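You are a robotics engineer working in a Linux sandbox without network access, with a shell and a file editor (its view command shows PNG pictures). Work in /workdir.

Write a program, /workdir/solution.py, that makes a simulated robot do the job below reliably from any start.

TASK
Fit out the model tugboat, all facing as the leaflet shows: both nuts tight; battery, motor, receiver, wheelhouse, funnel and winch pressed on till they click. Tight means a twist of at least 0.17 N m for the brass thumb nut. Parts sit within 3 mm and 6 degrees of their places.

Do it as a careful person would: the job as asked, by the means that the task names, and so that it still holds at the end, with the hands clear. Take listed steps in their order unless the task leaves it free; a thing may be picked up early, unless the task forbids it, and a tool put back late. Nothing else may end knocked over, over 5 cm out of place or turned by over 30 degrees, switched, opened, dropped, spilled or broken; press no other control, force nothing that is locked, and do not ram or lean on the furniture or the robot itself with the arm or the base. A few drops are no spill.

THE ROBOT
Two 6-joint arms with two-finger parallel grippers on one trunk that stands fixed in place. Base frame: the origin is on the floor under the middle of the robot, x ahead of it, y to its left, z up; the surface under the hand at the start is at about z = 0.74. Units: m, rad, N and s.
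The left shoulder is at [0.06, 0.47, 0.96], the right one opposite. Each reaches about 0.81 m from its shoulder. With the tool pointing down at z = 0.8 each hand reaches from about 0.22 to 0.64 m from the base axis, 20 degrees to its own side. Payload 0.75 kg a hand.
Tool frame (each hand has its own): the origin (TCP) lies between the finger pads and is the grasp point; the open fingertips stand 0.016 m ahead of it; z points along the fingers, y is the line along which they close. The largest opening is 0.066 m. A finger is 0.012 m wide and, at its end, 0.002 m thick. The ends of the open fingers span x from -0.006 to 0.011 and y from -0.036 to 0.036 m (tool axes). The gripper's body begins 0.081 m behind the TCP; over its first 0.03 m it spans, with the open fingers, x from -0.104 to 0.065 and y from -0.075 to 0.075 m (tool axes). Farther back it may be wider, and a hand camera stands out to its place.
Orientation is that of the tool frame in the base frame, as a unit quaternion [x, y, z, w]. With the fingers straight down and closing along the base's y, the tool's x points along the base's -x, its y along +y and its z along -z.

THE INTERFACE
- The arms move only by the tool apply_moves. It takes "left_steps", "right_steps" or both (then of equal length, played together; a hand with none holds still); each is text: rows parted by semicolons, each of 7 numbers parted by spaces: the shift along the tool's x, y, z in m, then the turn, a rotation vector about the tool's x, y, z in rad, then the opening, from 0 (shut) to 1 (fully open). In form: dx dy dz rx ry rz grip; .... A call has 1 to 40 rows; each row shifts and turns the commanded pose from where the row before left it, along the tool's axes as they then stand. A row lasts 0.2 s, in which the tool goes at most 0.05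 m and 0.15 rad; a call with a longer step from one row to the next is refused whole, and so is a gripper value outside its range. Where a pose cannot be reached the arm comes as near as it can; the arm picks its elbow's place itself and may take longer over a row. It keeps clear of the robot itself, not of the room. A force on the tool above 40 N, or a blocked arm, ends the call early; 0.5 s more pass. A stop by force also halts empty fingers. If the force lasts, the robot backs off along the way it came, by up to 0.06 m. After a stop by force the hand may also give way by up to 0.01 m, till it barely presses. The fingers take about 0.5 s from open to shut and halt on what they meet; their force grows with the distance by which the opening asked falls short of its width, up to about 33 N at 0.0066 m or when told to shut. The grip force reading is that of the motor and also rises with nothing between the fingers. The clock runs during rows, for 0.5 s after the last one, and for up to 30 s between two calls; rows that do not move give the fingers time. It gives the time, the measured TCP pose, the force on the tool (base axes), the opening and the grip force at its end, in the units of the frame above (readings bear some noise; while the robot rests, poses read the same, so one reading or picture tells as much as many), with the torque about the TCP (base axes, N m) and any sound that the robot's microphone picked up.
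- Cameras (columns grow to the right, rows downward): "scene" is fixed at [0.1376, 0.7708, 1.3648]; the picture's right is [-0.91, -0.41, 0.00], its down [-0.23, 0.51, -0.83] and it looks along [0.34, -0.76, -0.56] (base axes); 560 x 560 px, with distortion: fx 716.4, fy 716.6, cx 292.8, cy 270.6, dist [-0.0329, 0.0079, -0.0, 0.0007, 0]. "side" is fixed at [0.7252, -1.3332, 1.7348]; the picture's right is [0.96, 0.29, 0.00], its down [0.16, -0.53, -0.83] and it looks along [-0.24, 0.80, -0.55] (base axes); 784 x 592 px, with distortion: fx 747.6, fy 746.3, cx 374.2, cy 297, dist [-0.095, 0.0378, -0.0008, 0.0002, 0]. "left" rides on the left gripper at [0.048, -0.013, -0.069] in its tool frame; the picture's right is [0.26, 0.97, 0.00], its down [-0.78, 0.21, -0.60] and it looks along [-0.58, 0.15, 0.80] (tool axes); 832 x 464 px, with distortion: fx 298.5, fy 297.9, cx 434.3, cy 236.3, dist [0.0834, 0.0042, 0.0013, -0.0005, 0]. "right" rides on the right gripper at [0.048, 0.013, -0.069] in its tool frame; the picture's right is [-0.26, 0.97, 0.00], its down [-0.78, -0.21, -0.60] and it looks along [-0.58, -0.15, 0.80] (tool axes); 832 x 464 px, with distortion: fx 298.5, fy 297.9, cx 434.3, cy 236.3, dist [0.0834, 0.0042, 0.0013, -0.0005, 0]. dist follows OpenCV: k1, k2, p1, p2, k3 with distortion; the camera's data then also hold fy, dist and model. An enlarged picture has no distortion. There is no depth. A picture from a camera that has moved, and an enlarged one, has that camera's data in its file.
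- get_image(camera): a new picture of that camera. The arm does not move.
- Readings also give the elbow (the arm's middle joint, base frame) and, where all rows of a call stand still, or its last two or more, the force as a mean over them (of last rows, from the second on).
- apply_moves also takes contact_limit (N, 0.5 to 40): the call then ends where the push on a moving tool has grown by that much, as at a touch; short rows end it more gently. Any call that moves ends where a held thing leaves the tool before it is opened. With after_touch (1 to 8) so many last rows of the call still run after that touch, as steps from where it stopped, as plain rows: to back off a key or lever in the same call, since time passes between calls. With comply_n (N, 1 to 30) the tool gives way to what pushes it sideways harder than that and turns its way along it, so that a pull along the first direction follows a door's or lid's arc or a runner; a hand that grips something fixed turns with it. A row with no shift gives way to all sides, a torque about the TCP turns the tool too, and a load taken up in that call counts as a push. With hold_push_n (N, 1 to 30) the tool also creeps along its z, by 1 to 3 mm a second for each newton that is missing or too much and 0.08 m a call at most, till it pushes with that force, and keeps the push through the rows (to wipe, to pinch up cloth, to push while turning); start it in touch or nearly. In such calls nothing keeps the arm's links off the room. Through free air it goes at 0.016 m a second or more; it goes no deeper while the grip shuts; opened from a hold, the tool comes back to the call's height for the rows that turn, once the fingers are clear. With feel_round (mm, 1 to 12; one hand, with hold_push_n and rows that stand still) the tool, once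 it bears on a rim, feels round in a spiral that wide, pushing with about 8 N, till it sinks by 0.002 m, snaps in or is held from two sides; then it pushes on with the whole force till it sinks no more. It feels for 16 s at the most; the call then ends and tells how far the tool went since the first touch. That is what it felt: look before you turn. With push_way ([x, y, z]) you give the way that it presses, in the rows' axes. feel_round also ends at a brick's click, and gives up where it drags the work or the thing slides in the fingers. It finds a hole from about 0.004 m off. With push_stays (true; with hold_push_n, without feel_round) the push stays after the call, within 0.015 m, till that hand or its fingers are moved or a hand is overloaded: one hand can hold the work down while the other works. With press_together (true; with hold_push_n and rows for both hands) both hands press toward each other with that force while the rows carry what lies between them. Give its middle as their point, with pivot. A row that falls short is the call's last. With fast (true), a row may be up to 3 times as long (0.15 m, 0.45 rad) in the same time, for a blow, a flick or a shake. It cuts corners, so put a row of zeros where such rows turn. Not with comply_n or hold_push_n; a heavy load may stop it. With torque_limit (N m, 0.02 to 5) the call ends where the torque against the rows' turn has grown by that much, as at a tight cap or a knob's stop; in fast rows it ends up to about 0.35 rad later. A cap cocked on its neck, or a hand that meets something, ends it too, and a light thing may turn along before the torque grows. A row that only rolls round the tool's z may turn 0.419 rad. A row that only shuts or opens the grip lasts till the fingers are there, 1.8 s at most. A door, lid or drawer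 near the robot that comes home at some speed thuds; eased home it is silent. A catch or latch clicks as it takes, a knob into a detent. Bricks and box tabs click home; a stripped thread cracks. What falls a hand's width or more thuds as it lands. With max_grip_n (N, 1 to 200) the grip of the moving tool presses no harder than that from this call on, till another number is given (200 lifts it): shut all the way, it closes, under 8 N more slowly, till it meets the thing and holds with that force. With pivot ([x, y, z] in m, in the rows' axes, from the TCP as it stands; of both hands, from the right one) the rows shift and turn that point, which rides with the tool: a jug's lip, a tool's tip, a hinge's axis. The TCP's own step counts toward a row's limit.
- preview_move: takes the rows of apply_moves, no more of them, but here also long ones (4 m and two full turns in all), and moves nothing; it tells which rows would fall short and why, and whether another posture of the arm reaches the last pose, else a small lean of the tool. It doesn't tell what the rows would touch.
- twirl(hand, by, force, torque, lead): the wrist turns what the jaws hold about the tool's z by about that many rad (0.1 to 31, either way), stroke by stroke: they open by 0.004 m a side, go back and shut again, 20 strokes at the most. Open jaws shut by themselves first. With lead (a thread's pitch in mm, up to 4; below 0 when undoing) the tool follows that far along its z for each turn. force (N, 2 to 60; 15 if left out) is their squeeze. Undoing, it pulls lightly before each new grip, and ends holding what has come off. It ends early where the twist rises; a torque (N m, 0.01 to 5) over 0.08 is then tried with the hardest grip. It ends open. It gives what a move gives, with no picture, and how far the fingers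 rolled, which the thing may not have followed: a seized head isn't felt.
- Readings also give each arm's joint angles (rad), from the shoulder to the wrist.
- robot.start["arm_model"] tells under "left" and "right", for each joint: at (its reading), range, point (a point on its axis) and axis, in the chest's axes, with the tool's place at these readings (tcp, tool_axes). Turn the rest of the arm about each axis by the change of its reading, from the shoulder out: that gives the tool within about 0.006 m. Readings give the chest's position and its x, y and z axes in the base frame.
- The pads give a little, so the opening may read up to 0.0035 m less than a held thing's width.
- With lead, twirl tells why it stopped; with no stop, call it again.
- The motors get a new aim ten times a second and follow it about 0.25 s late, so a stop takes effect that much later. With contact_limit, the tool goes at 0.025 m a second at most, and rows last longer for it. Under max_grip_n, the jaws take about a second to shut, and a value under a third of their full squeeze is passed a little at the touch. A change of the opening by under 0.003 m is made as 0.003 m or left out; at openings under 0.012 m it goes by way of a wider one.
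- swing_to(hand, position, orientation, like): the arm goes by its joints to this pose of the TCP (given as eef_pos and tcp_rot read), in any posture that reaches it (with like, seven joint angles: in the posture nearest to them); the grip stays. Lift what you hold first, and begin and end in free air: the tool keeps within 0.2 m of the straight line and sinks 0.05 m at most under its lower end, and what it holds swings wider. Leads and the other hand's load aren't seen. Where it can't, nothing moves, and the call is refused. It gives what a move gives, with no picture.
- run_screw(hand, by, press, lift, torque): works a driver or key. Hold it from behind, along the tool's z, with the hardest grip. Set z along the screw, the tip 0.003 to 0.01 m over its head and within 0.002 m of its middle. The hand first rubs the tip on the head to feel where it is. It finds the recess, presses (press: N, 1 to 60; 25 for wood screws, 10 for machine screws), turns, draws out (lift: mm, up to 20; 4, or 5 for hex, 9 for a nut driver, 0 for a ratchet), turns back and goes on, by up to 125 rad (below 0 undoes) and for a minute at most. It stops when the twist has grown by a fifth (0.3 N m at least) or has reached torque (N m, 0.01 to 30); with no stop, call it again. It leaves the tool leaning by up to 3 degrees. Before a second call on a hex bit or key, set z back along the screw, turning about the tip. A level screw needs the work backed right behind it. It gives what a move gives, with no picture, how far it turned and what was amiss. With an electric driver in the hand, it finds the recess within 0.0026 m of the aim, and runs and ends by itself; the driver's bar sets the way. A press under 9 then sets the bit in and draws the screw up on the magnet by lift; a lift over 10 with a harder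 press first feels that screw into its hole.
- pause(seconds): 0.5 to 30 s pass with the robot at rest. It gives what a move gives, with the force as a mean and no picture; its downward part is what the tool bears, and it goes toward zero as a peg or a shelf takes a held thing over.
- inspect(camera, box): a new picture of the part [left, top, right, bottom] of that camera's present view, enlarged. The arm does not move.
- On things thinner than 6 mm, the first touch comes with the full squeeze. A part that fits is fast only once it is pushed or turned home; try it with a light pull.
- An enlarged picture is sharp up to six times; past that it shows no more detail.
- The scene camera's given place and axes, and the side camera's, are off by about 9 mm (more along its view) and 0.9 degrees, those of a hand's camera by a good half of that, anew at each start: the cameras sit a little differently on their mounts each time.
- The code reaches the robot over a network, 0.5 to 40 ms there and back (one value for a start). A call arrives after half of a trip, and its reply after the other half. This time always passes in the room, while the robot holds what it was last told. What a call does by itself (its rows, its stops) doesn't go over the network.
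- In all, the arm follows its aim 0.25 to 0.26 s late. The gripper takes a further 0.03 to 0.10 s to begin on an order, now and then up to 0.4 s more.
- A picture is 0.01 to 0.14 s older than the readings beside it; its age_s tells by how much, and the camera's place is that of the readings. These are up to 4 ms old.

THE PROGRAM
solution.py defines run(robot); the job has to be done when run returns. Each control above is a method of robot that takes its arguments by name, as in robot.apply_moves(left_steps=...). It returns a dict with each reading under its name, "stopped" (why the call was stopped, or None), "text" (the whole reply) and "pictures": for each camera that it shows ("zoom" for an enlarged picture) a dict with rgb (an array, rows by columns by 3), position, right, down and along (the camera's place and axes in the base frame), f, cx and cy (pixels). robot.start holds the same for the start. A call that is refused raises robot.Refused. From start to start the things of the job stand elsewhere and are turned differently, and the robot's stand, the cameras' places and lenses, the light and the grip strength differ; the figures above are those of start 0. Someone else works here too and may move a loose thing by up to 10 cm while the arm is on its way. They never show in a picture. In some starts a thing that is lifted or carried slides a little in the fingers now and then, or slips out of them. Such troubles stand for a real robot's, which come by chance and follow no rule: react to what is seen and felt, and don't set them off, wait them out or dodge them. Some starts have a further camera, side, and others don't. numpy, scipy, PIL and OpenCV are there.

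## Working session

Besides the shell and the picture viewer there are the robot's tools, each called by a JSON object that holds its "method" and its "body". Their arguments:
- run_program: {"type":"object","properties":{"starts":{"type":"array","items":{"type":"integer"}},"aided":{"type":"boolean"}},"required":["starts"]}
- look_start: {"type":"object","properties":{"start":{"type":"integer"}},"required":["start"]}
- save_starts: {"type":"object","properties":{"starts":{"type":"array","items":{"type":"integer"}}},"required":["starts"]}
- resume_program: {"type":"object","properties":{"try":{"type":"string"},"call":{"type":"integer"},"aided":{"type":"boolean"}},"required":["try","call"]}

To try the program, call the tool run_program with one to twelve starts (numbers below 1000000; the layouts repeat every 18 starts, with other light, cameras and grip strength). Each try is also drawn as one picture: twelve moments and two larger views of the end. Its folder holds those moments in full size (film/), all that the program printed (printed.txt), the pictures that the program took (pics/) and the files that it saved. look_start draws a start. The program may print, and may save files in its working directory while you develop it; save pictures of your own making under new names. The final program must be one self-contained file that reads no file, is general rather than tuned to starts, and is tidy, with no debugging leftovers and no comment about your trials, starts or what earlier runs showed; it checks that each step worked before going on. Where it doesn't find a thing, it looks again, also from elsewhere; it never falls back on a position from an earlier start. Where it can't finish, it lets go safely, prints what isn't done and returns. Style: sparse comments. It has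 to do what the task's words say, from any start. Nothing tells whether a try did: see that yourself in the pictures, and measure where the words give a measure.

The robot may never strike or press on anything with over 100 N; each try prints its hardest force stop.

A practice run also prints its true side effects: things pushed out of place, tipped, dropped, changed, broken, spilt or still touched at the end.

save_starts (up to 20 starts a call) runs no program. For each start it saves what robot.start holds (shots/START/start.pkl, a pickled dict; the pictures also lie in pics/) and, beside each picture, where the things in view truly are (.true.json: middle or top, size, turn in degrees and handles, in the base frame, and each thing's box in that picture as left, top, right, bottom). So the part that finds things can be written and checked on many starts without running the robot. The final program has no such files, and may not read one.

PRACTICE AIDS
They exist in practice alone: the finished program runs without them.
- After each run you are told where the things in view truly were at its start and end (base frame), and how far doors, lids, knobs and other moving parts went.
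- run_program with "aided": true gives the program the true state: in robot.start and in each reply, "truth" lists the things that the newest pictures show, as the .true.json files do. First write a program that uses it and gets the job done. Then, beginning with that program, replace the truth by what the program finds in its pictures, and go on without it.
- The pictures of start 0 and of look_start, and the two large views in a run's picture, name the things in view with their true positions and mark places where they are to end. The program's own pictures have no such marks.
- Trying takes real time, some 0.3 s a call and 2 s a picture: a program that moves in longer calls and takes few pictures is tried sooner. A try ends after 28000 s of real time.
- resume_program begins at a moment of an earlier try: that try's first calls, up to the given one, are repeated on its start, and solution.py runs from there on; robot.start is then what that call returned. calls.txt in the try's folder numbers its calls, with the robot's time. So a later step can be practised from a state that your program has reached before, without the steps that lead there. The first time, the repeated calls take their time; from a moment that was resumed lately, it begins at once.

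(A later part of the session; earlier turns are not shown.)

```bash
cd /workdir && cat src/a_math.py src/b_model.py
```

```text
import functools
import itertools

import cv2
import numpy as np
from scipy.spatial import ConvexHull
from scipy.spatial.transform import Rotation

MM = 1e-3
DEG = np.pi / 180
UP = np.array([0.0, 0.0, 1.0])


# ---------------------------------------------------------------- poses

def rot(v):
    return cv2.Rodrigues(np.asarray(v, float))[0]


def rotvec(R):
    return Rotation.from_matrix(R).as_rotvec()


def pose(R=None, p=(0, 0, 0)):
    T = np.eye(4)
    if R is not None:
        T[:3, :3] = R
    T[:3, 3] = p
    return T


def shift(x, y, z):
    return pose(None, (x, y, z))


def flat(p, yaw=0.0):
    return pose(rot(UP * yaw), p)


def inv(T):
    return pose(T[:3, :3].T, -T[:3, :3].T @ T[:3, 3])


def apply(T, P):
    return np.asarray(P) @ T[:3, :3].T + T[:3, 3]


def nudge(T, d):
    return T @ pose(rot(d[3:]), d[:3])


def gap(A, B):
    """The shift and turn, in A's axes, that lead from A to B."""
    D = inv(A) @ B
    return np.r_[D[:3, 3], rotvec(D[:3, :3])]


def skew(v):
    return np.array([[0, -v[2], v[1]], [v[2], 0, -v[0]], [-v[1], v[0], 0]])


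def adjoint(T):
    """Carries a small motion given in T's axes over to the axes that T is given in."""
    R = T[:3, :3]
    return np.block([[R, skew(T[:3, 3]) @ R], [np.zeros((3, 3)), R]])


def yaw_of(T):
    return np.arctan2(T[1, 0] - T[0, 1], T[0, 0] + T[1, 1])


def wrap(a):
    return (a + np.pi) % (2 * np.pi) - np.pi


def norm(v):
    return np.linalg.norm(v, axis=-1)


def spread(*sigmas):
    """Covariance of a pose from three deviations in mm and three in degrees."""
    return np.diag(np.square(np.array(sigmas) * [MM, MM, MM, DEG, DEG, DEG]))


# ---------------------------------------------------------------- shapes

TABLE_GREY, DARK, BLACK, FLOOR = (135, 135, 140), (30, 30, 28), (48, 48, 52), (218, 216, 205)
FRAME, BRASS, STEEL, LEAD = (160, 160, 155), (195, 140, 25), (170, 165, 158), (122, 122, 126)
GREEN, CREAM, WHITE, WOOD = (88, 128, 98), (245, 232, 195), (232, 225, 208), (150, 100, 52)
RED, YELLOW, BLUE, ORANGE = (185, 42, 38), (222, 178, 28), (52, 84, 185), (200, 105, 45)
ROPE, HULL_RED, LINING = (205, 165, 105), (160, 58, 52), (235, 215, 175)


def box(x0, x1, y0, y1, z0, z1, bevel=0.0):
    corners = np.array(list(itertools.product((x0, x1), (y0, y1), (z0, z1))), float)
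    if not bevel:
        return corners
    inward = np.sign(corners.mean(0) - corners) * bevel
    return np.vstack([corners + inward * (1 - axis) for axis in np.eye(3)])


def circle(centre, r, axis=2, n=24):
    a = np.arange(n) * 2 * np.pi / n
    return np.roll(np.c_[r * np.cos(a), r * np.sin(a), 0 * a], axis + 1, 1) + centre


def lathe(centre, profile, axis=2, n=24):
    return np.vstack([circle(np.eye(3)[axis] * h + centre, r, axis, n) for r, h in profile])


def level(outline, z):
    return np.c_[outline, np.full(len(outline), z)]


def paint(colour, *solids):
    return [(s, colour) for s in solids]


class Model:
    """Coloured convex solids and closed lines on them, given in mm. Blanks have no edges of their own."""

    skin = 0.0

    def __init__(self, solids=(), lines=(), blanks=()):
        self.solids = [points * MM for points, _ in (*solids, *blanks)]
        self.facets, tones, ends, faces = [], [], [], []
        count = 0
        for k, (points, colour) in enumerate((*solids, *blanks)):
            hull = ConvexHull(points * MM)
            eq = hull.equations
            self.facets.append(eq[np.unique(np.round(eq, 6), axis=0, return_index=True)[1]])
            tones.append(np.log(np.outer(0.72 + 0.28 * self.facets[-1][:, 2], colour) + 24))
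            if k >= len(solids):
                continue
            for f, side in itertools.product(range(len(eq)), range(3)):
                g = hull.neighbors[f, side]
                if f < g and eq[f, :3] @ eq[g, :3] < 0.9995:
                    ends.append(np.delete(hull.simplices[f], side) + count)
                    faces.append((eq[f, :3], eq[g, :3]))
            count += len(points)
        for line in lines:
            n = len(line)
            for i in range(n if n > 2 else 1):
                ends.append((count + i, count + (i + 1) % n))
                faces.append(np.zeros((2, 3)))
            count += n
        self.points = np.vstack([*(s for s, _ in solids), *lines, np.zeros((0, 3))]) * MM
        self.ends = np.array(ends, int).reshape(-1, 2)
        self.faces = np.array(faces).reshape(-1, 2, 3)
        self.smooth = (self.faces[:, 0] * self.faces[:, 1]).sum(1) > 0.8
        self.planes = np.vstack(self.facets).astype(np.float32)
        self.first = np.cumsum([0, *map(len, self.facets[:-1])])
        self.tones = np.vstack(tones)
        self.low = np.array([s.min(0) for s in self.solids])
        self.high = np.array([s.max(0) for s in self.solids])

    def entry(self, eye, P, skin=0.0):
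        """How far along the way from eye to each of P (1 at P) the model is met, and on which face."""
        best, face = np.full(len(P), np.inf), np.zeros(len(P), int)
        way = P - eye
        with np.errstate(divide='ignore', invalid='ignore'):
            enter, leave = 0, np.inf
            for axis, step in enumerate((1 / way.T).astype(np.float32)):
                a = (self.low[:, axis, None] - skin - eye[axis]).astype(np.float32) * step
                b = (self.high[:, axis, None] + skin - eye[axis]).astype(np.float32) * step
                enter, leave = np.maximum(enter, np.minimum(a, b)), np.minimum(leave, np.maximum(a, b))
            near = enter <= leave
            for k in np.flatnonzero(near.any(1)):
                rays = np.flatnonzero(near[k])
                planes = self.facets[k]
                slope = way[rays] @ planes[:, :3].T
                t = (skin - planes[:, :3] @ eye - planes[:, 3]) / slope
                front = np.where(slope < 0, t, 0)
                enter = front.max(1)
                hit = (enter < np.where(slope >= 0, t, np.inf).min(1)) & (enter < best[rays])
                best[rays[hit]], face[rays[hit]] = enter[hit], self.first[k] + front[hit].argmax(1)
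        return best, face

    def distance(self, P):
        """A lower bound of each point's distance from the model; below 0 inside it."""
        d = P.astype(np.float32) @ self.planes[:, :3].T + self.planes[:, 3]
        boxes = norm(np.maximum(np.maximum(self.low - P[:, None], P[:, None] - self.high), 0))
        d = np.maximum.reduceat(d, self.first, axis=1)
        return np.where(boxes > 0, np.maximum(d, boxes), d).min(1)


# ---------------------------------------------------------------- pictures

class View:
    def __init__(self, picture):
        self.rgb = np.ascontiguousarray(picture['rgb'])
        self.size = np.array(self.rgb.shape[1::-1])
        self.focal = np.array([picture['f'], picture.get('fy', picture['f'])])
        self.centre = np.array([picture['cx'], picture['cy']]) - 0.5
        self.dist = np.array(picture.get('dist', np.zeros(5)), float)
        axes = np.array([picture['right'], picture['down'], picture['along']]).T
        self.given = pose(Rotation.from_matrix(axes).as_matrix(), picture['position'])
        self.tone = np.log(self.rgb.astype(np.float32) + 24)
        self.blurs, self.fields = {}, {}

    def project(self, X):
        z = np.maximum(X[..., 2], 1e-3)
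        x, y = np.clip(X[..., 0] / z, -3, 3), np.clip(X[..., 1] / z, -3, 3)
        k1, k2, p1, p2, k3 = self.dist
        r = x * x + y * y
        g = 1 + r * (k1 + r * (k2 + r * k3))
        uv = np.stack([x * g + 2 * p1 * x * y + p2 * (r + 2 * x * x),
                       y * g + 2 * p2 * x * y + p1 * (r + 2 * y * y)], -1)
        return uv * self.focal + self.centre

    def rays(self, uv):
        uv = (np.asarray(uv, float).reshape(-1, 1, 2) - self.centre) / self.focal
        xy = cv2.undistortPoints(uv, np.eye(3), self.dist)[:, 0]
        return np.c_[xy, np.ones(len(xy))]

    def inside(self, uv, border=3):
        return ((uv > border) & (uv < self.size - 1 - border)).all(-1)

    def blurred(self, sigma):
        if sigma not in self.blurs:
            self.blurs[sigma] = cv2.GaussianBlur(self.tone, (0, 0), sigma)
        return self.blurs[sigma]

    def field(self, sigma):
        """Edges as vectors of doubled angle, of length near 1 where they are distinct."""
        if 0 not in self.fields:
            tone = self.blurred(1.2)
            gx = cv2.Sobel(tone, cv2.CV_32F, 1, 0, scale=1 / 8)
            gy = cv2.Sobel(tone, cv2.CV_32F, 0, 1, scale=1 / 8)
            xx, yy, xy = (gx * gx).sum(2), (gy * gy).sum(2), (gx * gy).sum(2)
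            self.fields[0] = np.dstack([xx - yy, 2 * xy]) / (xx + yy + 0.035 ** 2)[..., None]
        if sigma not in self.fields:
            self.fields[sigma] = cv2.GaussianBlur(self.fields[0], (0, 0), sigma) * max(1, sigma / 1.6)
        return self.fields[sigma]


def sample(image, uv):
    """Values of an image at points of any array shape."""
    flat_uv = uv.reshape(-1, 2).astype(np.float32)
    padded = np.resize(flat_uv, (len(flat_uv) // 512 + 1, 512, 2))
    out = cv2.remap(image, padded, None, cv2.INTER_LINEAR, borderMode=cv2.BORDER_REPLICATE)
    return out.reshape(-1, *image.shape[2:])[:len(flat_uv)].reshape(*uv.shape[:-1], *image.shape[2:])


def cast(things, X):
    """What the camera's rays through X meet first: depth as a share of X, tone, normal, index."""
    depth, index = np.full(len(X), np.inf), np.full(len(X), -1)
    tone, normal = np.tile(np.log(np.add(TABLE_GREY, 24)), (len(X), 1)), np.zeros((len(X), 3))
    for k, (model, T) in enumerate(things):
        back = inv(T)
        t, face = model.entry(back[:3, 3], apply(back, X), model.skin if k else 0)
        hit = t < depth
        depth[hit], index[hit], tone[hit] = t[hit], k, model.tones[face[hit]]
        normal[hit] = model.planes[face[hit], :3] @ T[:3, :3].T
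    return depth, tone, normal, index


class Outline:
    """Points along the edges of a model that a view shows, with the change of tone due across each.
    T is the model's pose in the camera's axes; others are further (model, pose) pairs in sight."""

    def __init__(self, model, view, T, others=(), pitch=6.0, border=3):
        self.view = view
        a, b = model.points[model.ends[:, 0]], model.points[model.ends[:, 1]]
        facing = np.einsum('efk,ek->ef', model.faces, inv(T)[:3, 3] - a) >= 0
        shown = np.where(model.smooth, facing[:, 0] != facing[:, 1], facing.any(1))
        length = norm(view.project(apply(T, a)) - view.project(apply(T, b)))
        total = np.cumsum(np.minimum(length, 3000) * shown / pitch)
        marks = np.arange(0.5, total[-1])
        self.edge = np.searchsorted(total, marks)
        self.t = (total[self.edge] - marks) / np.diff(total, prepend=0)[self.edge]
        self.P = b[self.edge] + (a - b)[self.edge] * self.t[:, None]
        self.along = ((b - a) / norm(b - a)[:, None])[self.edge]
        self.step = np.zeros_like(self.P)
        X = apply(T, self.P)
        self.keep(view.inside(view.project(X), border) & (X[:, 2] > 0.02))
        X = apply(T, self.P)
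        across = np.cross(self.along @ T[:3, :3].T, X)
        across *= (0.8 * X[:, 2] / view.focal[0] / (norm(across) + 1e-12))[:, None]
        depth, tone, normal, index = (v.reshape(2, len(X), *v.shape[1:]) for v in
                                      cast([(model, T), *others], np.vstack([X - across, X + across])))
        self.step = (tone[1] - tone[0]) * np.where((index < 0).any(0), 0.6, 1)[:, None]
        near = 1 - 3 / view.focal[0] - 0.3 * MM / X[:, 2]
        free = (depth.max(0) > near) & ((depth > near) | (index == 0)).all(0)
        seam = (norm(self.step) < 1e-3) & (norm(normal[0] - normal[1]) < 0.3) & (index[0] == index[1])
        self.keep(free & ~seam & (index == 0).any(0))

    def keep(self, which):
        self.edge, self.t, self.P = self.edge[which], self.t[which], self.P[which]
        self.along, self.step = self.along[which], self.step[which]

    def place(self, T):
        uv = self.view.project(apply(T, self.P))
        d = self.view.project(apply(T, self.P + self.along * 1e-4)) - uv
        d /= norm(d)[:, None] + 1e-12
        return uv, d[:, ::-1] * [1, -1]

    def slopes(self, T, uv, normal):
        """Pixels that each point moves across its edge for a shift along the model's axes."""
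        steps = self.view.project(apply(T, self.P[:, None] + np.eye(3) * 1e-5)) - uv[:, None]
        return np.einsum('nak,nk->na', steps, normal) / 1e-5

    def measure(self, uv, normal, reach):
        """Offsets and strengths of the edges found across each point."""
        step = max(1.0, reach / 12)
        s = np.arange(-np.ceil(reach / step) - 2, np.ceil(reach / step) + 3) * step
        tangent = normal[:, ::-1] * [1, -1]
        grid = (uv[:, None, None] + s[:, None, None] * normal[:, None, None]
                + np.array([-2.0, 0, 2.0])[:, None] * tangent[:, None, None])
        profile = sample(self.view.blurred(0.8 if step < 1.5 else 1.6), grid).mean(2)
        change = profile[:, 2:] - profile[:, :-2]
        g = norm(change) * self.view.inside(grid[:, 1:-1, 1], 1)
        due = norm(self.step)[:, None]
        agree = np.einsum('nsc,nc->ns', change, self.step) / (norm(change) * due + 1e-9)
        trust = 1 - np.minimum(due / 0.35, 0.95) * np.clip(0.6 - agree, 0, 1)
        left, mid, right = g[:, :-2], g[:, 1:-1], g[:, 2:]
        peak = (mid > left) & (mid >= right)
        offset = s[2:-2] + step * np.where(peak, (left - right) / (2 * (left + right - 2 * mid) - 1e-9), 0)
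        return offset, peak * trust[:, 1:-1] * mid ** 2 / (mid ** 2 + 0.09 ** 2)


def associate(offset, strength, moved, sigma):
    """Residual and weight of each point, from the likeliest of its edges."""
    r = offset - moved[:, None]
    likely = strength / (1 + (r / sigma) ** 2) ** 2
    best = likely.argmax(1)[:, None]
    return np.take_along_axis(r, best, 1)[:, 0], np.take_along_axis(likely, best, 1)[:, 0]


class Fit:
    def __init__(self, T, info, support, count):
        self.T, self.info, self.support, self.count = T, info, support, count


def fit(model, views, T, cov, others=(), reaches=(12, 6, 3), prior=None):
    """Settles a model on the edges in views taken from one place."""
    prior = T if prior is None else prior
    stiffness = np.linalg.inv(cov)
    info, support, count = np.zeros((6, 6)), 0.0, 0
    for reach in reaches:
        J, offset, strength = [], [], []
        for view in views:
            line = Outline(model, view, T, others)
            if len(line.P) < 4:
                continue
            uv, normal = line.place(T)
            g = line.slopes(T, uv, normal)
            J.append(np.c_[g, np.cross(line.P, g)])
            o, s = line.measure(uv, normal, reach)
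            offset.append(o)
            strength.append(s)
        if not J:
            return Fit(T, np.zeros((6, 6)), 0.0, 0)
        J, offset, strength = np.vstack(J), np.vstack(offset), np.vstack(strength)
        d, away = np.zeros(6), gap(prior, T)
        for sigma in np.geomspace(reach * 0.7, max(reach * 0.25, 0.9), 8):
            r, w = associate(offset, strength, J @ d, sigma)
            scale = 1 / (8 * max(sigma, 1.0) ** 2)
            info = scale * (J.T * w) @ J
            d += np.linalg.solve(info + stiffness, scale * (J.T * w) @ r - stiffness @ (away + d))
        T = nudge(T, d)
        support, count = associate(offset, strength, J @ d, 2.0)[1].mean(), len(J)
    return Fit(T, info, support, count)


def slide(model, view, T, radius, others=(), turns=(0,), scales=(1,), sigma=2.5, keep=3):
    """The best places for a model's outline as the camera swivels and rolls: (score, pose) pairs."""
    line = Outline(model, view, T, others, pitch=7.0, border=-radius / 2)
    if len(line.P) < 6:
        return []
    line.keep(np.unique(np.linspace(0, len(line.P) - 1, 260).astype(int)))
    middle = apply(T, line.P).mean(0)
    sight = middle / norm(middle)
    step = max(1, int(sigma))
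    ticks = np.arange(-(int(radius) // step), int(radius) // step + 1) * step
    pad = int(2 * radius) + 40
    field = cv2.copyMakeBorder(view.field(sigma), pad, pad, pad, pad, cv2.BORDER_CONSTANT)
    found = []
    for turn, scale in itertools.product(turns, scales):
        S = pose(rot(sight * turn), middle * (scale - 1)) @ T
        uv, n = line.place(S)
        doubled = np.c_[n[:, 0] ** 2 - n[:, 1] ** 2, 2 * n[:, 0] * n[:, 1]].astype(np.float32)
        corner = np.clip(np.round(uv).astype(int) + pad + ticks[0], 0, view.size + 2 * pad - 2 * ticks[-1] - 1)
        span = 2 * ticks[-1] + 1
        score = sum(field[v:v + span:step, u:u + span:step] @ w for (u, v), w in zip(corner, doubled)) / len(uv)
        peaks = np.argwhere(score >= cv2.dilate(score, np.ones((5, 5))))
        for i, j in peaks[np.argsort(-score[tuple(peaks.T)])[:keep]]:
            aim = view.rays(view.project(middle) + [ticks[j], ticks[i]])[0]
            found.append((score[i, j], pose(rot(np.cross(sight, aim / norm(aim)))) @ S))
    return sorted(found, key=lambda f: -f[0])[:keep]
```

```bash
cd /workdir && cat src/c_gripper.py src/d_chain.py src/e_calib.py
```

```text
# ---------------------------------------------------------------- the gripper (tool axes, mm)

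TIP = np.array([2.5, 0.0, 16.0]) * MM


def finger_section(z):
    d = 16 - z
    return np.array([(x, y, z) for x in (-2.53 - 0.3562 * d, 7.53 + 0.1942 * d)
                     for y in (0.098 * d, min(1.8 + 0.454 * d, 26))])


def finger_solids(width):
    one = [np.vstack([finger_section(16), finger_section(-34)]),
           np.vstack([finger_section(-34), finger_section(-46)]),
           np.vstack([finger_section(-46), box(-28, 24, 6, 26, -76, -56)]),
           lathe((17.5, 0, -54), [(11, 6), (11, 26)], axis=1, n=12)]
    return [(s + [0, width / MM / 2, 0]) * [1, side, 1] for side in (1, -1) for s in one]


@functools.lru_cache(32)
def fingers(width):
    """The fingers as the hand's camera sees them."""
    solids = finger_solids(width)
    lines = [wedge[[i, j]] for wedge in solids[::4] for i, j in ((0, 4), (2, 6), (3, 7), (0, 2), (2, 3))]
    model = Model(lines=lines, blanks=paint(DARK, *solids))
    model.skin = 0.5 * MM
    return model


# ---------------------------------------------------------------- arm geometry

def turns_about(axis, angle):
    i, j = (axis + 1) % 3, (axis + 2) % 3
    R = np.zeros((*np.shape(angle), 3, 3))
    R[..., axis, axis] = 1
    R[..., i, i] = R[..., j, j] = np.cos(angle)
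    R[..., j, i] = np.sin(angle)
    R[..., i, j] = -np.sin(angle)
    return R


class Chain:
    """Waist, shoulder, elbow, forearm roll, wrist bend and wrist roll; all at 0, the arm lies along x."""

    AXES = (2, 1, 1, 0, 1, 0)
    TOOL = np.array([[0.0, 0, 1], [0, 1, 0], [-1, 0, 0]])

    def __init__(self, model, chest):
        moving = np.ptp(model['range'], axis=1) > 0.1
        point, axis, at, limits = (np.array(model[k])[moving] for k in ('point', 'axis', 'at', 'range'))
        self.shoulder = point[1] + chest
        self.links = np.array([0, norm(point[2] - point[1]), norm(point[4] - point[2]), 0,
                               norm(model['tcp'] - point[4]), 0])
        self.reach = self.links[1] + self.links[2] - 0.011
        q = self.angles(pose(np.array(model['tool_axes']).T, np.add(model['tcp'], chest)))
        sense = np.sign((self.frames(q)[1] * axis).sum(1))
        limits = np.sort(q[:, None] + sense[:, None] * (limits - at[:, None]))
        limits[5] -= 2 * np.pi * np.round(limits[5].mean() / (2 * np.pi))
        self.limits = limits

    def frames(self, q):
        """The tool's pose, and each joint's axis and place."""
        R, p, axes, places = np.eye(3), self.shoulder, [], []
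        for k, axis in enumerate(self.AXES):
            R = R @ turns_about(axis, q[..., k])
            axes.append(R[..., axis])
            places.append(p + 0 * axes[-1])
            p = p + R[..., 0] * self.links[k]
        T = np.tile(np.eye(4), (*q.shape[:-1], 1, 1))
        T[..., :3, :3], T[..., :3, 3] = R @ self.TOOL, p
        return T, np.stack(axes, -2), np.stack(places, -2)

    def tool(self, q):
        return self.frames(q)[0]

    def slopes(self, q):
        """The tool's motion in its own axes for a turn of each joint."""
        T, axes, places = self.frames(q)
        return np.c_[np.cross(axes, T[:3, 3] - places) @ T[:3, :3], axes @ T[:3, :3]].T

    def angles(self, T):
        """Joint angles with the elbow up and the wrist bent down; a straight arm where T is too far."""
        a, b = self.links[1:3]
        w = T[..., :3, 3] - T[..., :3, 2] * self.links[4] - self.shoulder
        d = np.clip(norm(w), 0.05, a + b - 1e-9)
        waist = np.arctan2(w[..., 1], w[..., 0])
        shoulder = np.arctan2(-w[..., 2], norm(w[..., :2])) - np.arccos((a * a + d * d - b * b) / (2 * a * d))
        elbow = np.arccos((d * d - a * a - b * b) / (2 * a * b))
        M = turns_about(1, -shoulder - elbow) @ turns_about(2, -waist) @ T[..., :3, :3] @ self.TOOL.T
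        return np.stack([waist, shoulder, elbow, np.arctan2(M[..., 1, 0], -M[..., 2, 0]),
                         np.arccos(np.clip(M[..., 0, 0], -1, 1)), np.arctan2(M[..., 0, 1], M[..., 0, 2])], -1)

    def slack(self, T):
        """How far the wrist stays inside its reach."""
        return self.reach - norm(T[..., :3, 3] - T[..., :3, 2] * self.links[4] - self.shoulder)

    def allows(self, T, margin=0.06):
        q = self.angles(T)
        return (self.slack(T) >= 0) & ((q > self.limits[:, 0] + margin) & (q < self.limits[:, 1] - margin)).all(-1)

    def within(self, T):
        """Poses drawn in, on the level, as far as the reach demands."""
        w = T[..., :3, 3] - T[..., :3, 2] * self.links[4] - self.shoulder
        room = np.sqrt(np.maximum((self.reach + 0.005) ** 2 - w[..., 2] ** 2, 0.01))
        T = T.copy()
        T[..., :2, 3] -= w[..., :2] * np.maximum(1 - room / norm(w[..., :2]), 0)[..., None]
        return T

    def between(self, A, B, s):
        """Poses on a straight way from A to B on which the wrist rolls within its range."""
        T = A + s[:, None, None] * (B - A)
        T[:, :3, 2] /= norm(T[:, :3, 2])[:, None]
        q = self.angles(self.within(T))
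        q[:, 5] = (1 - s) * self.angles(A)[5] + s * self.angles(B)[5]
        return self.tool(q)

    def loads(self, q):
        """Rough torques of the hand's weight on the three wrist joints."""
        T, axes, places = self.frames(q)
        return axes[3:] @ np.cross(apply(T, (-0.005, 0, -0.11)) - places[4], -8 * UP)


class Calibration:
    """Joint offsets, wrist play and camera mount of one arm: where its hand truly is."""

    PRIOR = np.r_[0.02, 0.01, 0.01, [0.045] * 3, [0.002] * 3, [5 * MM] * 3, [0.6 * DEG] * 3]

    def __init__(self, chain, mount):
        self.chain, self.nominal = chain, mount
        self.x = np.zeros(15)
        self.cov = np.diag(self.PRIOR ** 2)

    @property
    def mount(self):
        return nudge(self.nominal, self.x[9:])

    def lean(self, q):
        return np.tanh(self.chain.loads(q) / 0.03)

    def error(self, q):
        return self.x[:6] + np.r_[0, 0, 0, self.x[6:9] * self.lean(q)]

    def tool(self, q):
        return self.chain.tool(q + self.error(q))

    def reading_for(self, T):
        q = self.chain.angles(T)
        return q - self.error(q - self.x[:6])

    def slopes(self, q):
        """The camera's motion in its own axes for a change of each parameter."""
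        J = adjoint(inv(self.mount)) @ self.chain.slopes(q + self.error(q))
        return np.c_[J, J[:, 3:] * self.lean(q), np.eye(6)]


SHAKE = spread(0.3, 0.3, 0.3, 0.08, 0.08, 0.08)
PLANAR = [0, 1, 5]


class Sighting:
    """A fitted pose, in the camera's axes, of a thing on the table or (place None) of the fingers."""

    def __init__(self, calibration, q, place, found):
        self.calibration, self.q, self.place, self.T = calibration, q, place, found.T
        A = adjoint(inv(found.T))
        self.weight = np.linalg.solve(np.eye(6) + found.info @ A @ SHAKE @ A.T, found.info)


class Place:
    """Where a thing lay for as long as nothing touched it."""

    def __init__(self, T):
        self.T, self.cov = T, spread(60, 60, 2, 0.3, 0.3, 20)


def adjust(calibrations, sightings):
    """Fits the arms' calibrations and the things' places to all sightings together."""
    places = list(dict.fromkeys(s.place for s in sightings if s.place))
    at = {c: 15 * i + np.arange(15) for i, c in enumerate(calibrations)}
    at.update({p: 15 * len(calibrations) + 3 * i + np.arange(3) for i, p in enumerate(places)})
    n = 15 * len(calibrations) + 3 * len(places)
    for step in range(5):
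        A, b = np.eye(n) * 1.0, np.zeros(n)
        for c in calibrations:
            A[at[c], at[c]] = c.PRIOR ** -2
            b[at[c]] = -c.x / c.PRIOR ** 2
        for s in sightings:
            c = s.calibration
            if s.place:
                due = inv(c.tool(s.q) @ c.mount) @ s.place.T
                J = np.c_[-adjoint(inv(due)) @ c.slopes(s.q), np.eye(6)[:, PLANAR]]
                index = np.r_[at[c], at[s.place]]
            else:
                due = inv(c.mount)
                J, index = -adjoint(c.mount), at[c][9:]
            r = gap(due, s.T)
            s.misfit = r @ s.weight @ r
            W = s.weight / (1 + s.misfit / 16) if step > 1 else s.weight
            A[np.ix_(index, index)] += J.T @ W @ J
            b[index] += J.T @ W @ r
        cov = np.linalg.inv(A)
        d = cov @ b
        for c in calibrations:
            c.x, c.cov = c.x + d[at[c]], cov[np.ix_(at[c], at[c])]
        for p in places:
            p.T = p.T @ flat(np.r_[d[at[p]][:2], 0], d[at[p]][2])
            p.cov = spread(0, 0, 0.5, 0.05, 0.05, 0)
            p.cov[np.ix_(PLANAR, PLANAR)] = cov[np.ix_(at[p], at[p])]
```

```bash
cd /workdir && cat src/f_boat.py src/h_arm.py src/i_find.py
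```

```text
# ---------------------------------------------------------------- the boat (mm, x toward the stern)

TABLE = 0.74
HALF_OUTLINE = np.array([(-168, 0), (-165.5, 6.3), (-158.3, 16.5), (-146.7, 27.7), (-132.9, 37.4), (-115.5, 45.9),
                         (-98.2, 51.4), (-75.3, 55.1), (-52.3, 56), (86.6, 56), (103, 54.6), (122.2, 48.9),
                         (137.1, 40.1), (148, 29.9), (156.6, 15.4), (159.2, 0)])
OUTLINE = np.vstack([HALF_OUTLINE, HALF_OUTLINE[-2:0:-1] * [1, -1]])
FLOOR_Z, RIM_Z, STUD_X, STUD_TOP, PLATE_Z, ROOF_Z = 38, 82, 125, 96, 3, 21


def inset(outline, d):
    t = np.roll(outline, -1, 0) - outline
    n = t[:, ::-1] * [1, -1] / norm(t)[:, None]
    m = n + np.roll(n, 1, 0)
    return outline + d * m / norm(m)[:, None]


def walls(*rings):
    return [np.vstack([level(ring[[k - 1, k]], z) for ring, z in rings]) for k in range(len(OUTLINE))]


def cradle(x, y, length, width, top, arm):
    out = []
    for s in (-1, 1):
        out.append(box(x + s * length, x + s * (length + 2.9), y - width - 2.9, y + width + 2.9, FLOOR_Z, top))
        out += [box(x + s * (length - arm), x + s * length, y + r * width, y + r * (width + 2.9), FLOOR_Z, top)
                for r in (-1, 1)]
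    return out


def key(x, length, width, foot, top, bevel=0.9):
    return np.vstack([box(x - length, x + length, -width, width, foot, top - bevel),
                      box(x - length + bevel, x + length - bevel, bevel - width, width - bevel, top, top)[::2]])


def peg(x, y, r, foot, top, bevel=0.9, n=24):
    return lathe((x, y, 0), [(r, foot), (r, top - bevel), (r - bevel, top)], n=n)


def hull_model():
    inner = inset(OUTLINE, 3.3)
    floor, bilge = inner * [0.95, 0.92], OUTLINE * [0.95, 0.92]
    under = inset(floor, -1)
    solids = paint(FRAME, *cradle(-37, 0, 28.5, 15.5, 41.8, 14.3), *cradle(95.1, 20, 12, 6.5, 45.7, 6))
    for s in (-1, 1):
        solids += paint(FRAME, *cradle(-28, s * 34, 22.5, 7.5, 42.8, 11.3))
        solids += paint(FLOOR, lathe((s * STUD_X, 0, 0), [(7, FLOOR_Z), (7, RIM_Z)]))
        solids += paint(STEEL, peg(s * STUD_X, 0, 3, RIM_Z, STUD_TOP, 1))
        solids += paint(BRASS, peg(-19, s * 6, 1.9, FLOOR_Z, 45.5, n=12))
    solids += paint(BLACK, key(-91, 2.85, 8.85, FLOOR_Z, 43.7), key(37, 8.85, 4.85, FLOOR_Z, 43.7))
    solids += paint(BRASS, np.vstack([circle((72.8, 0, 50.1), 2.7, 0, 12), circle((115.4, 0, 38.2), 2.7, 0, 12)]))
    solids += paint(WOOD, box(-133, 128, -58, 58, 0, 9.2))
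    blanks = paint(FLOOR, np.vstack([level(under, FLOOR_Z), level(floor, FLOOR_Z - 1)]))
    blanks += paint(HULL_RED, np.vstack([level(bilge, FLOOR_Z - 0.5), level(OUTLINE * [0.85, 0.6], 16)]))
    blanks += paint(BLACK, *walls((OUTLINE, RIM_Z), (inner, RIM_Z), (bilge, FLOOR_Z), (under, FLOOR_Z)))
    blanks += paint(LINING, *walls((inner, RIM_Z - 0.05), (floor, FLOOR_Z), (under, FLOOR_Z)))
    return Model(solids, [level(OUTLINE, RIM_Z), level(inner, RIM_Z), level(floor, FLOOR_Z)], blanks)


def deck_model():
    outer, inner = inset(OUTLINE, -0.4), inset(OUTLINE, 2.6)
    solids = paint(CREAM, box(-75, 69, -22, 22, PLATE_Z - 1, ROOF_Z), key(-51, 9.4, 6.3, ROOF_Z, 29, 0.2),
                   peg(3, 0, 4.3, ROOF_Z, 29, 0.2), key(49.3, 2.6, 7.6, ROOF_Z, 29, 0.2))
    for s in (-1, 1):
        solids += paint(DARK, *[lathe((x, 0, 14.4), [(2.7, s * 21), (2.7, s * 22.4)], 1, 12) for x in range(-58, 53, 22)])
        solids += paint(BLACK, lathe((s * STUD_X, 0, 0), [(3.25, PLATE_Z - 0.2), (3.25, PLATE_Z + 0.02)]))
    blanks = paint(GREEN, np.vstack([level(outer, 0), level(outer, PLATE_Z)]))
    blanks += paint(BLACK, *walls((outer, PLATE_Z), (inner, PLATE_Z), (outer, 8.8), (inner, 8.8)))
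    return Model(solids, [level(outer, 8.8), level(inner, 8.8), level(inner, PLATE_Z), level(outer, 0)], blanks)


# ---------------------------------------------------------------- an arm

FULL_OPEN = 0.066
TRAVEL = TABLE + 0.22


def upright(p, yaw=0.0, pitch=0.0):
    """A tool pose with the fingers down; at yaw 0 the camera is on the robot's side and pitch > 0 lifts it."""
    return pose(rot(UP * yaw) @ np.diag([-1.0, 1, -1]) @ rot([0, pitch, 0]), p)


def raised(T, dz):
    return shift(0, 0, dz) @ T


def line(A, B, step=0.04, turn=0.12):
    d = gap(A, B)
    n = int(max(norm(d[:3]) / step, norm(d[3:]) / turn)) + 1
    return [nudge(A, d * (i + 1) / n) for i in range(n)]


class Arm:
    """Poses are true ones, except for read (what the motors tell) and aim (what they were told)."""

    def __init__(self, robot, side):
        self.robot, self.side = robot, side
        self.chain = Chain(robot.start['arm_model'][side], robot.start['chest position'])
        self.note(robot.start)
        self.calibration = Calibration(self.chain, inv(self.read) @ View(robot.start['pictures'][side]).given)
        self.opening, self.sounds = self.width, []
        self.swing(raised(self.read, 0.01))

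    def note(self, reply):
        self.reply = reply
        self.read = pose(Rotation.from_quat(reply[self.side + '_tcp_rot']).as_matrix(), reply[self.side + '_eef_pos'])
        self.q = self.chain.angles(self.read)
        self.width = reply[self.side + '_width']
        self.force = np.array(reply.get(self.side + '_mean force', reply[self.side + '_force']))

    @property
    def T(self):
        return self.calibration.tool(self.q)

    def reading_for(self, T):
        return self.chain.tool(self.calibration.reading_for(self.chain.within(T)))

    def aim_for(self, T):
        """The aim that brings the sinking hand to T."""
        read = self.reading_for(T)
        out = read[:2, 3] - self.chain.shoulder[:2]
        return self.chain.within(shift(*(out * 0.004), 0.012 * norm(out)) @ read)

    def swing(self, aim):
        self.note(self.robot.swing_to(hand=self.side, position=aim[:3, 3].tolist(),
                                      orientation=Rotation.from_matrix(aim[:3, :3]).as_quat().tolist()))
        self.aim = aim

    def play(self, aims=(), rest=2, **options):
        """Leads the aim through poses; False if the robot stopped on the way."""
        rows = []
        for aim in aims:
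            for T in line(self.aim, aim, 0.048, 0.145):
                rows.append(np.round(gap(self.aim, T), 6))
                self.aim = nudge(self.aim, rows[-1])
        rows += [np.zeros(6)] * rest
        grip = min(self.opening / FULL_OPEN, 1)
        for i in range(0, len(rows), 40):
            text = ';'.join(' '.join(f'{v:.6f}' for v in (*row, grip)) for row in rows[i:i + 40])
            self.note(self.robot.apply_moves(**{self.side + '_steps': text}, **options))
            if self.reply['stopped']:
                self.aim = raised(self.read, 0.008)
                return False
        return True

    def travel(self, T, height=TRAVEL, rest=2):
        """Up, across and down to T."""
        goal = self.aim_for(T)
        A, B = (self.chain.within(raised(X, max(height - X[2, 3], 0))) for X in (self.aim, goal))
        turn = np.abs(self.chain.angles(A) - self.chain.angles(B)).max() + norm(A[:3, 2] - B[:3, 2])
        n = int(max(norm(A[:3, 3] - B[:3, 3]) / 0.04, turn / 0.13)) + 1
        way = [*line(self.aim, raised(self.aim, A[2, 3] - self.aim[2, 3])),
               *self.chain.between(A, B, np.arange(1, n + 1) / n), *line(raised(goal, B[2, 3] - goal[2, 3]), goal)]
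        return self.play(self.chain.within(np.array(way)), rest)

    def open(self, opening, **options):
        self.opening = min(opening, FULL_OPEN)
        self.play(rest=3, **options)

    def picture(self, box=None):
        if box is None:
            view = View(self.robot.get_image(camera=self.side)['pictures'][self.side])
        else:
            view = View(self.robot.inspect(camera=self.side, box=[int(v) for v in box])['pictures']['zoom'])
        view.arm, view.width = self, self.width
        view.q = self.chain.angles(view.given @ inv(self.calibration.nominal))
        return view


# ---------------------------------------------------------------- finding things

def camera(view):
    calibration = view.arm.calibration
    return calibration.tool(view.q) @ calibration.mount


def own_fingers(view):
    return [(fingers(round(view.width, 4)), inv(view.arm.calibration.mount))]


def doubt(view, T, cov):
    """Covariance, in its own axes, of the pose in which the view should show a thing at T."""
    calibration = view.arm.calibration
    J = adjoint(inv(T) @ camera(view))
    slopes = calibration.slopes(view.q)
    return J @ (slopes @ calibration.cov @ slopes.T + SHAKE) @ J.T + cov


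def visible(view, P):
    """Where the view shows the points P, and which of them it shows clear of the fingers."""
    if not hasattr(view, 'hidden'):
        uv = np.stack(np.meshgrid(*(np.arange(0, n + 6, 6) for n in view.size)), -1)
        hit = cast(own_fingers(view), view.rays(uv))[3].reshape(uv.shape[:2]) >= 0
        view.hidden = cv2.dilate(hit.astype(np.float32), np.ones((3, 3)))
    X = apply(inv(camera(view)), P)
    uv = view.project(X)
    return uv, view.inside(uv) & (X[..., 2] > 0.02) & (sample(view.hidden, uv / 6) < 0.1)


def plan_grid(step):
    return np.stack(np.meshgrid(np.arange(0.12, 0.9, step), np.arange(-0.8, 0.8, step), TABLE, indexing='ij'), -1)[:, :, 0]


def flatten(view, P):
    """The view's tones at the points P of a level plane, and the weight that each deserves."""
    uv, shown = visible(view, P)
    sight = camera(view)[:3, 3] - P
    steep = sight[..., 2] / norm(sight)
    return sample(view.blurred(0.8), uv), shown * (steep > 0.45) * steep ** 4


def greenness(tone, weight):
    green = tone @ np.array([-0.5, 1, -0.5], np.float32)
    return np.clip((green - np.median(green[weight > 0])) / 0.08 - 1, -0.3, 1)


def contrast(tone, weight):
    light = tone.mean(2)
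    return np.clip(light - cv2.GaussianBlur(light, (0, 0), 4), -0.3, 0.3)


DECK_PATTERN = greenness, [(inset(OUTLINE, -15), -1), (OUTLINE, 1), (box(-75, 69, -22, 22, 0, 0)[[0, 2, 6, 4], :2], -1)]
HULL_PATTERN = contrast, [(inset(OUTLINE, -2), -1), (inset(OUTLINE, 4.3), 1), (inset(OUTLINE, 11), 0)]


def match(pattern, views, height, foot=0.0, keep=6):
    """Likely poses of a boat-shaped thing whose pattern lies at a height over its foot."""
    feature, shapes = pattern
    step, half = 3 * MM, 64
    P = plan_grid(step) + UP * (foot + height)
    total, weights = 0, 1e-3
    for view in views:
        tone, weight = flatten(view, P)
        if weight.any():
            total, weights = total + feature(tone, weight) * weight, weights + weight
    image = np.pad(np.broadcast_to(total / weights, P.shape[:2]).astype(np.float32), half)
    found = []
    for yaw in np.arange(0, 360, 3) * DEG:
        template = np.zeros((2 * half + 1, 2 * half + 1), np.uint8) + 128
        for outline, value in shapes:
            corners = outline @ rot(UP * yaw)[:2, :2].T * MM / step + half
            cv2.fillPoly(template, [np.round(corners[:, ::-1] * 16).astype(np.int32)], 128 + 100 * value, cv2.LINE_AA, 4)
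        score = cv2.matchTemplate(image, template.astype(np.float32) - 128, cv2.TM_CCORR)
        at = np.unravel_index(score.argmax(), score.shape)
        found.append((score[at], flat(P[at] - UP * height, yaw)))
    peaks = [f for i, f in enumerate(found) if f[0] >= max(found[i - 1][0], found[(i + 1) % len(found)][0])]
    return [T for _, T in sorted(peaks, key=lambda f: -f[0])[:keep]]


def settle(model, views, T, cov, others=()):
    """Fits a model near the pose T (camera's axes), searching as widely as the covariance calls for."""
    view = views[0]
    points = model.points[::len(model.points) // 40 + 1]
    sigmas = np.linalg.cholesky(cov + 1e-12 * np.eye(6)).T
    uv = view.project(apply(T, points))
    near = view.inside(uv, -50)
    if not near.any():
        return Fit(T, np.zeros((6, 6)), 0.0, 0)
    moves = np.array([view.project(apply(nudge(T, d), points[near])) - uv[near] for d in sigmas])
    radius = 2.5 * np.sqrt((moves ** 2).sum((0, 2)).mean())
    starts = [T]
    if radius > 10:
        turn = np.sqrt(np.trace(cov[3:, 3:]))
        turns = np.arange(-int(min(2 * turn, 0.25) / 0.05), int(min(2 * turn, 0.25) / 0.05) + 1) * 0.05
        starts += [S for _, S in slide(model, view, T, min(radius, 90), others, turns, sigma=2.5 if radius < 30 else 4)]
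    reaches = (6, 4, 3) if radius < 6 else (10, 6, 3) if radius < 30 else (20, 12, 6, 3)
    fits = [fit(model, views, S, cov * 4, others, reaches, prior=T) for S in starts]
    stiffness = np.linalg.inv(cov * 4)
    return max(fits, key=lambda f: f.support * np.sqrt(f.count) / (1 + gap(T, f.T) @ stiffness @ gap(T, f.T) / 40))
```

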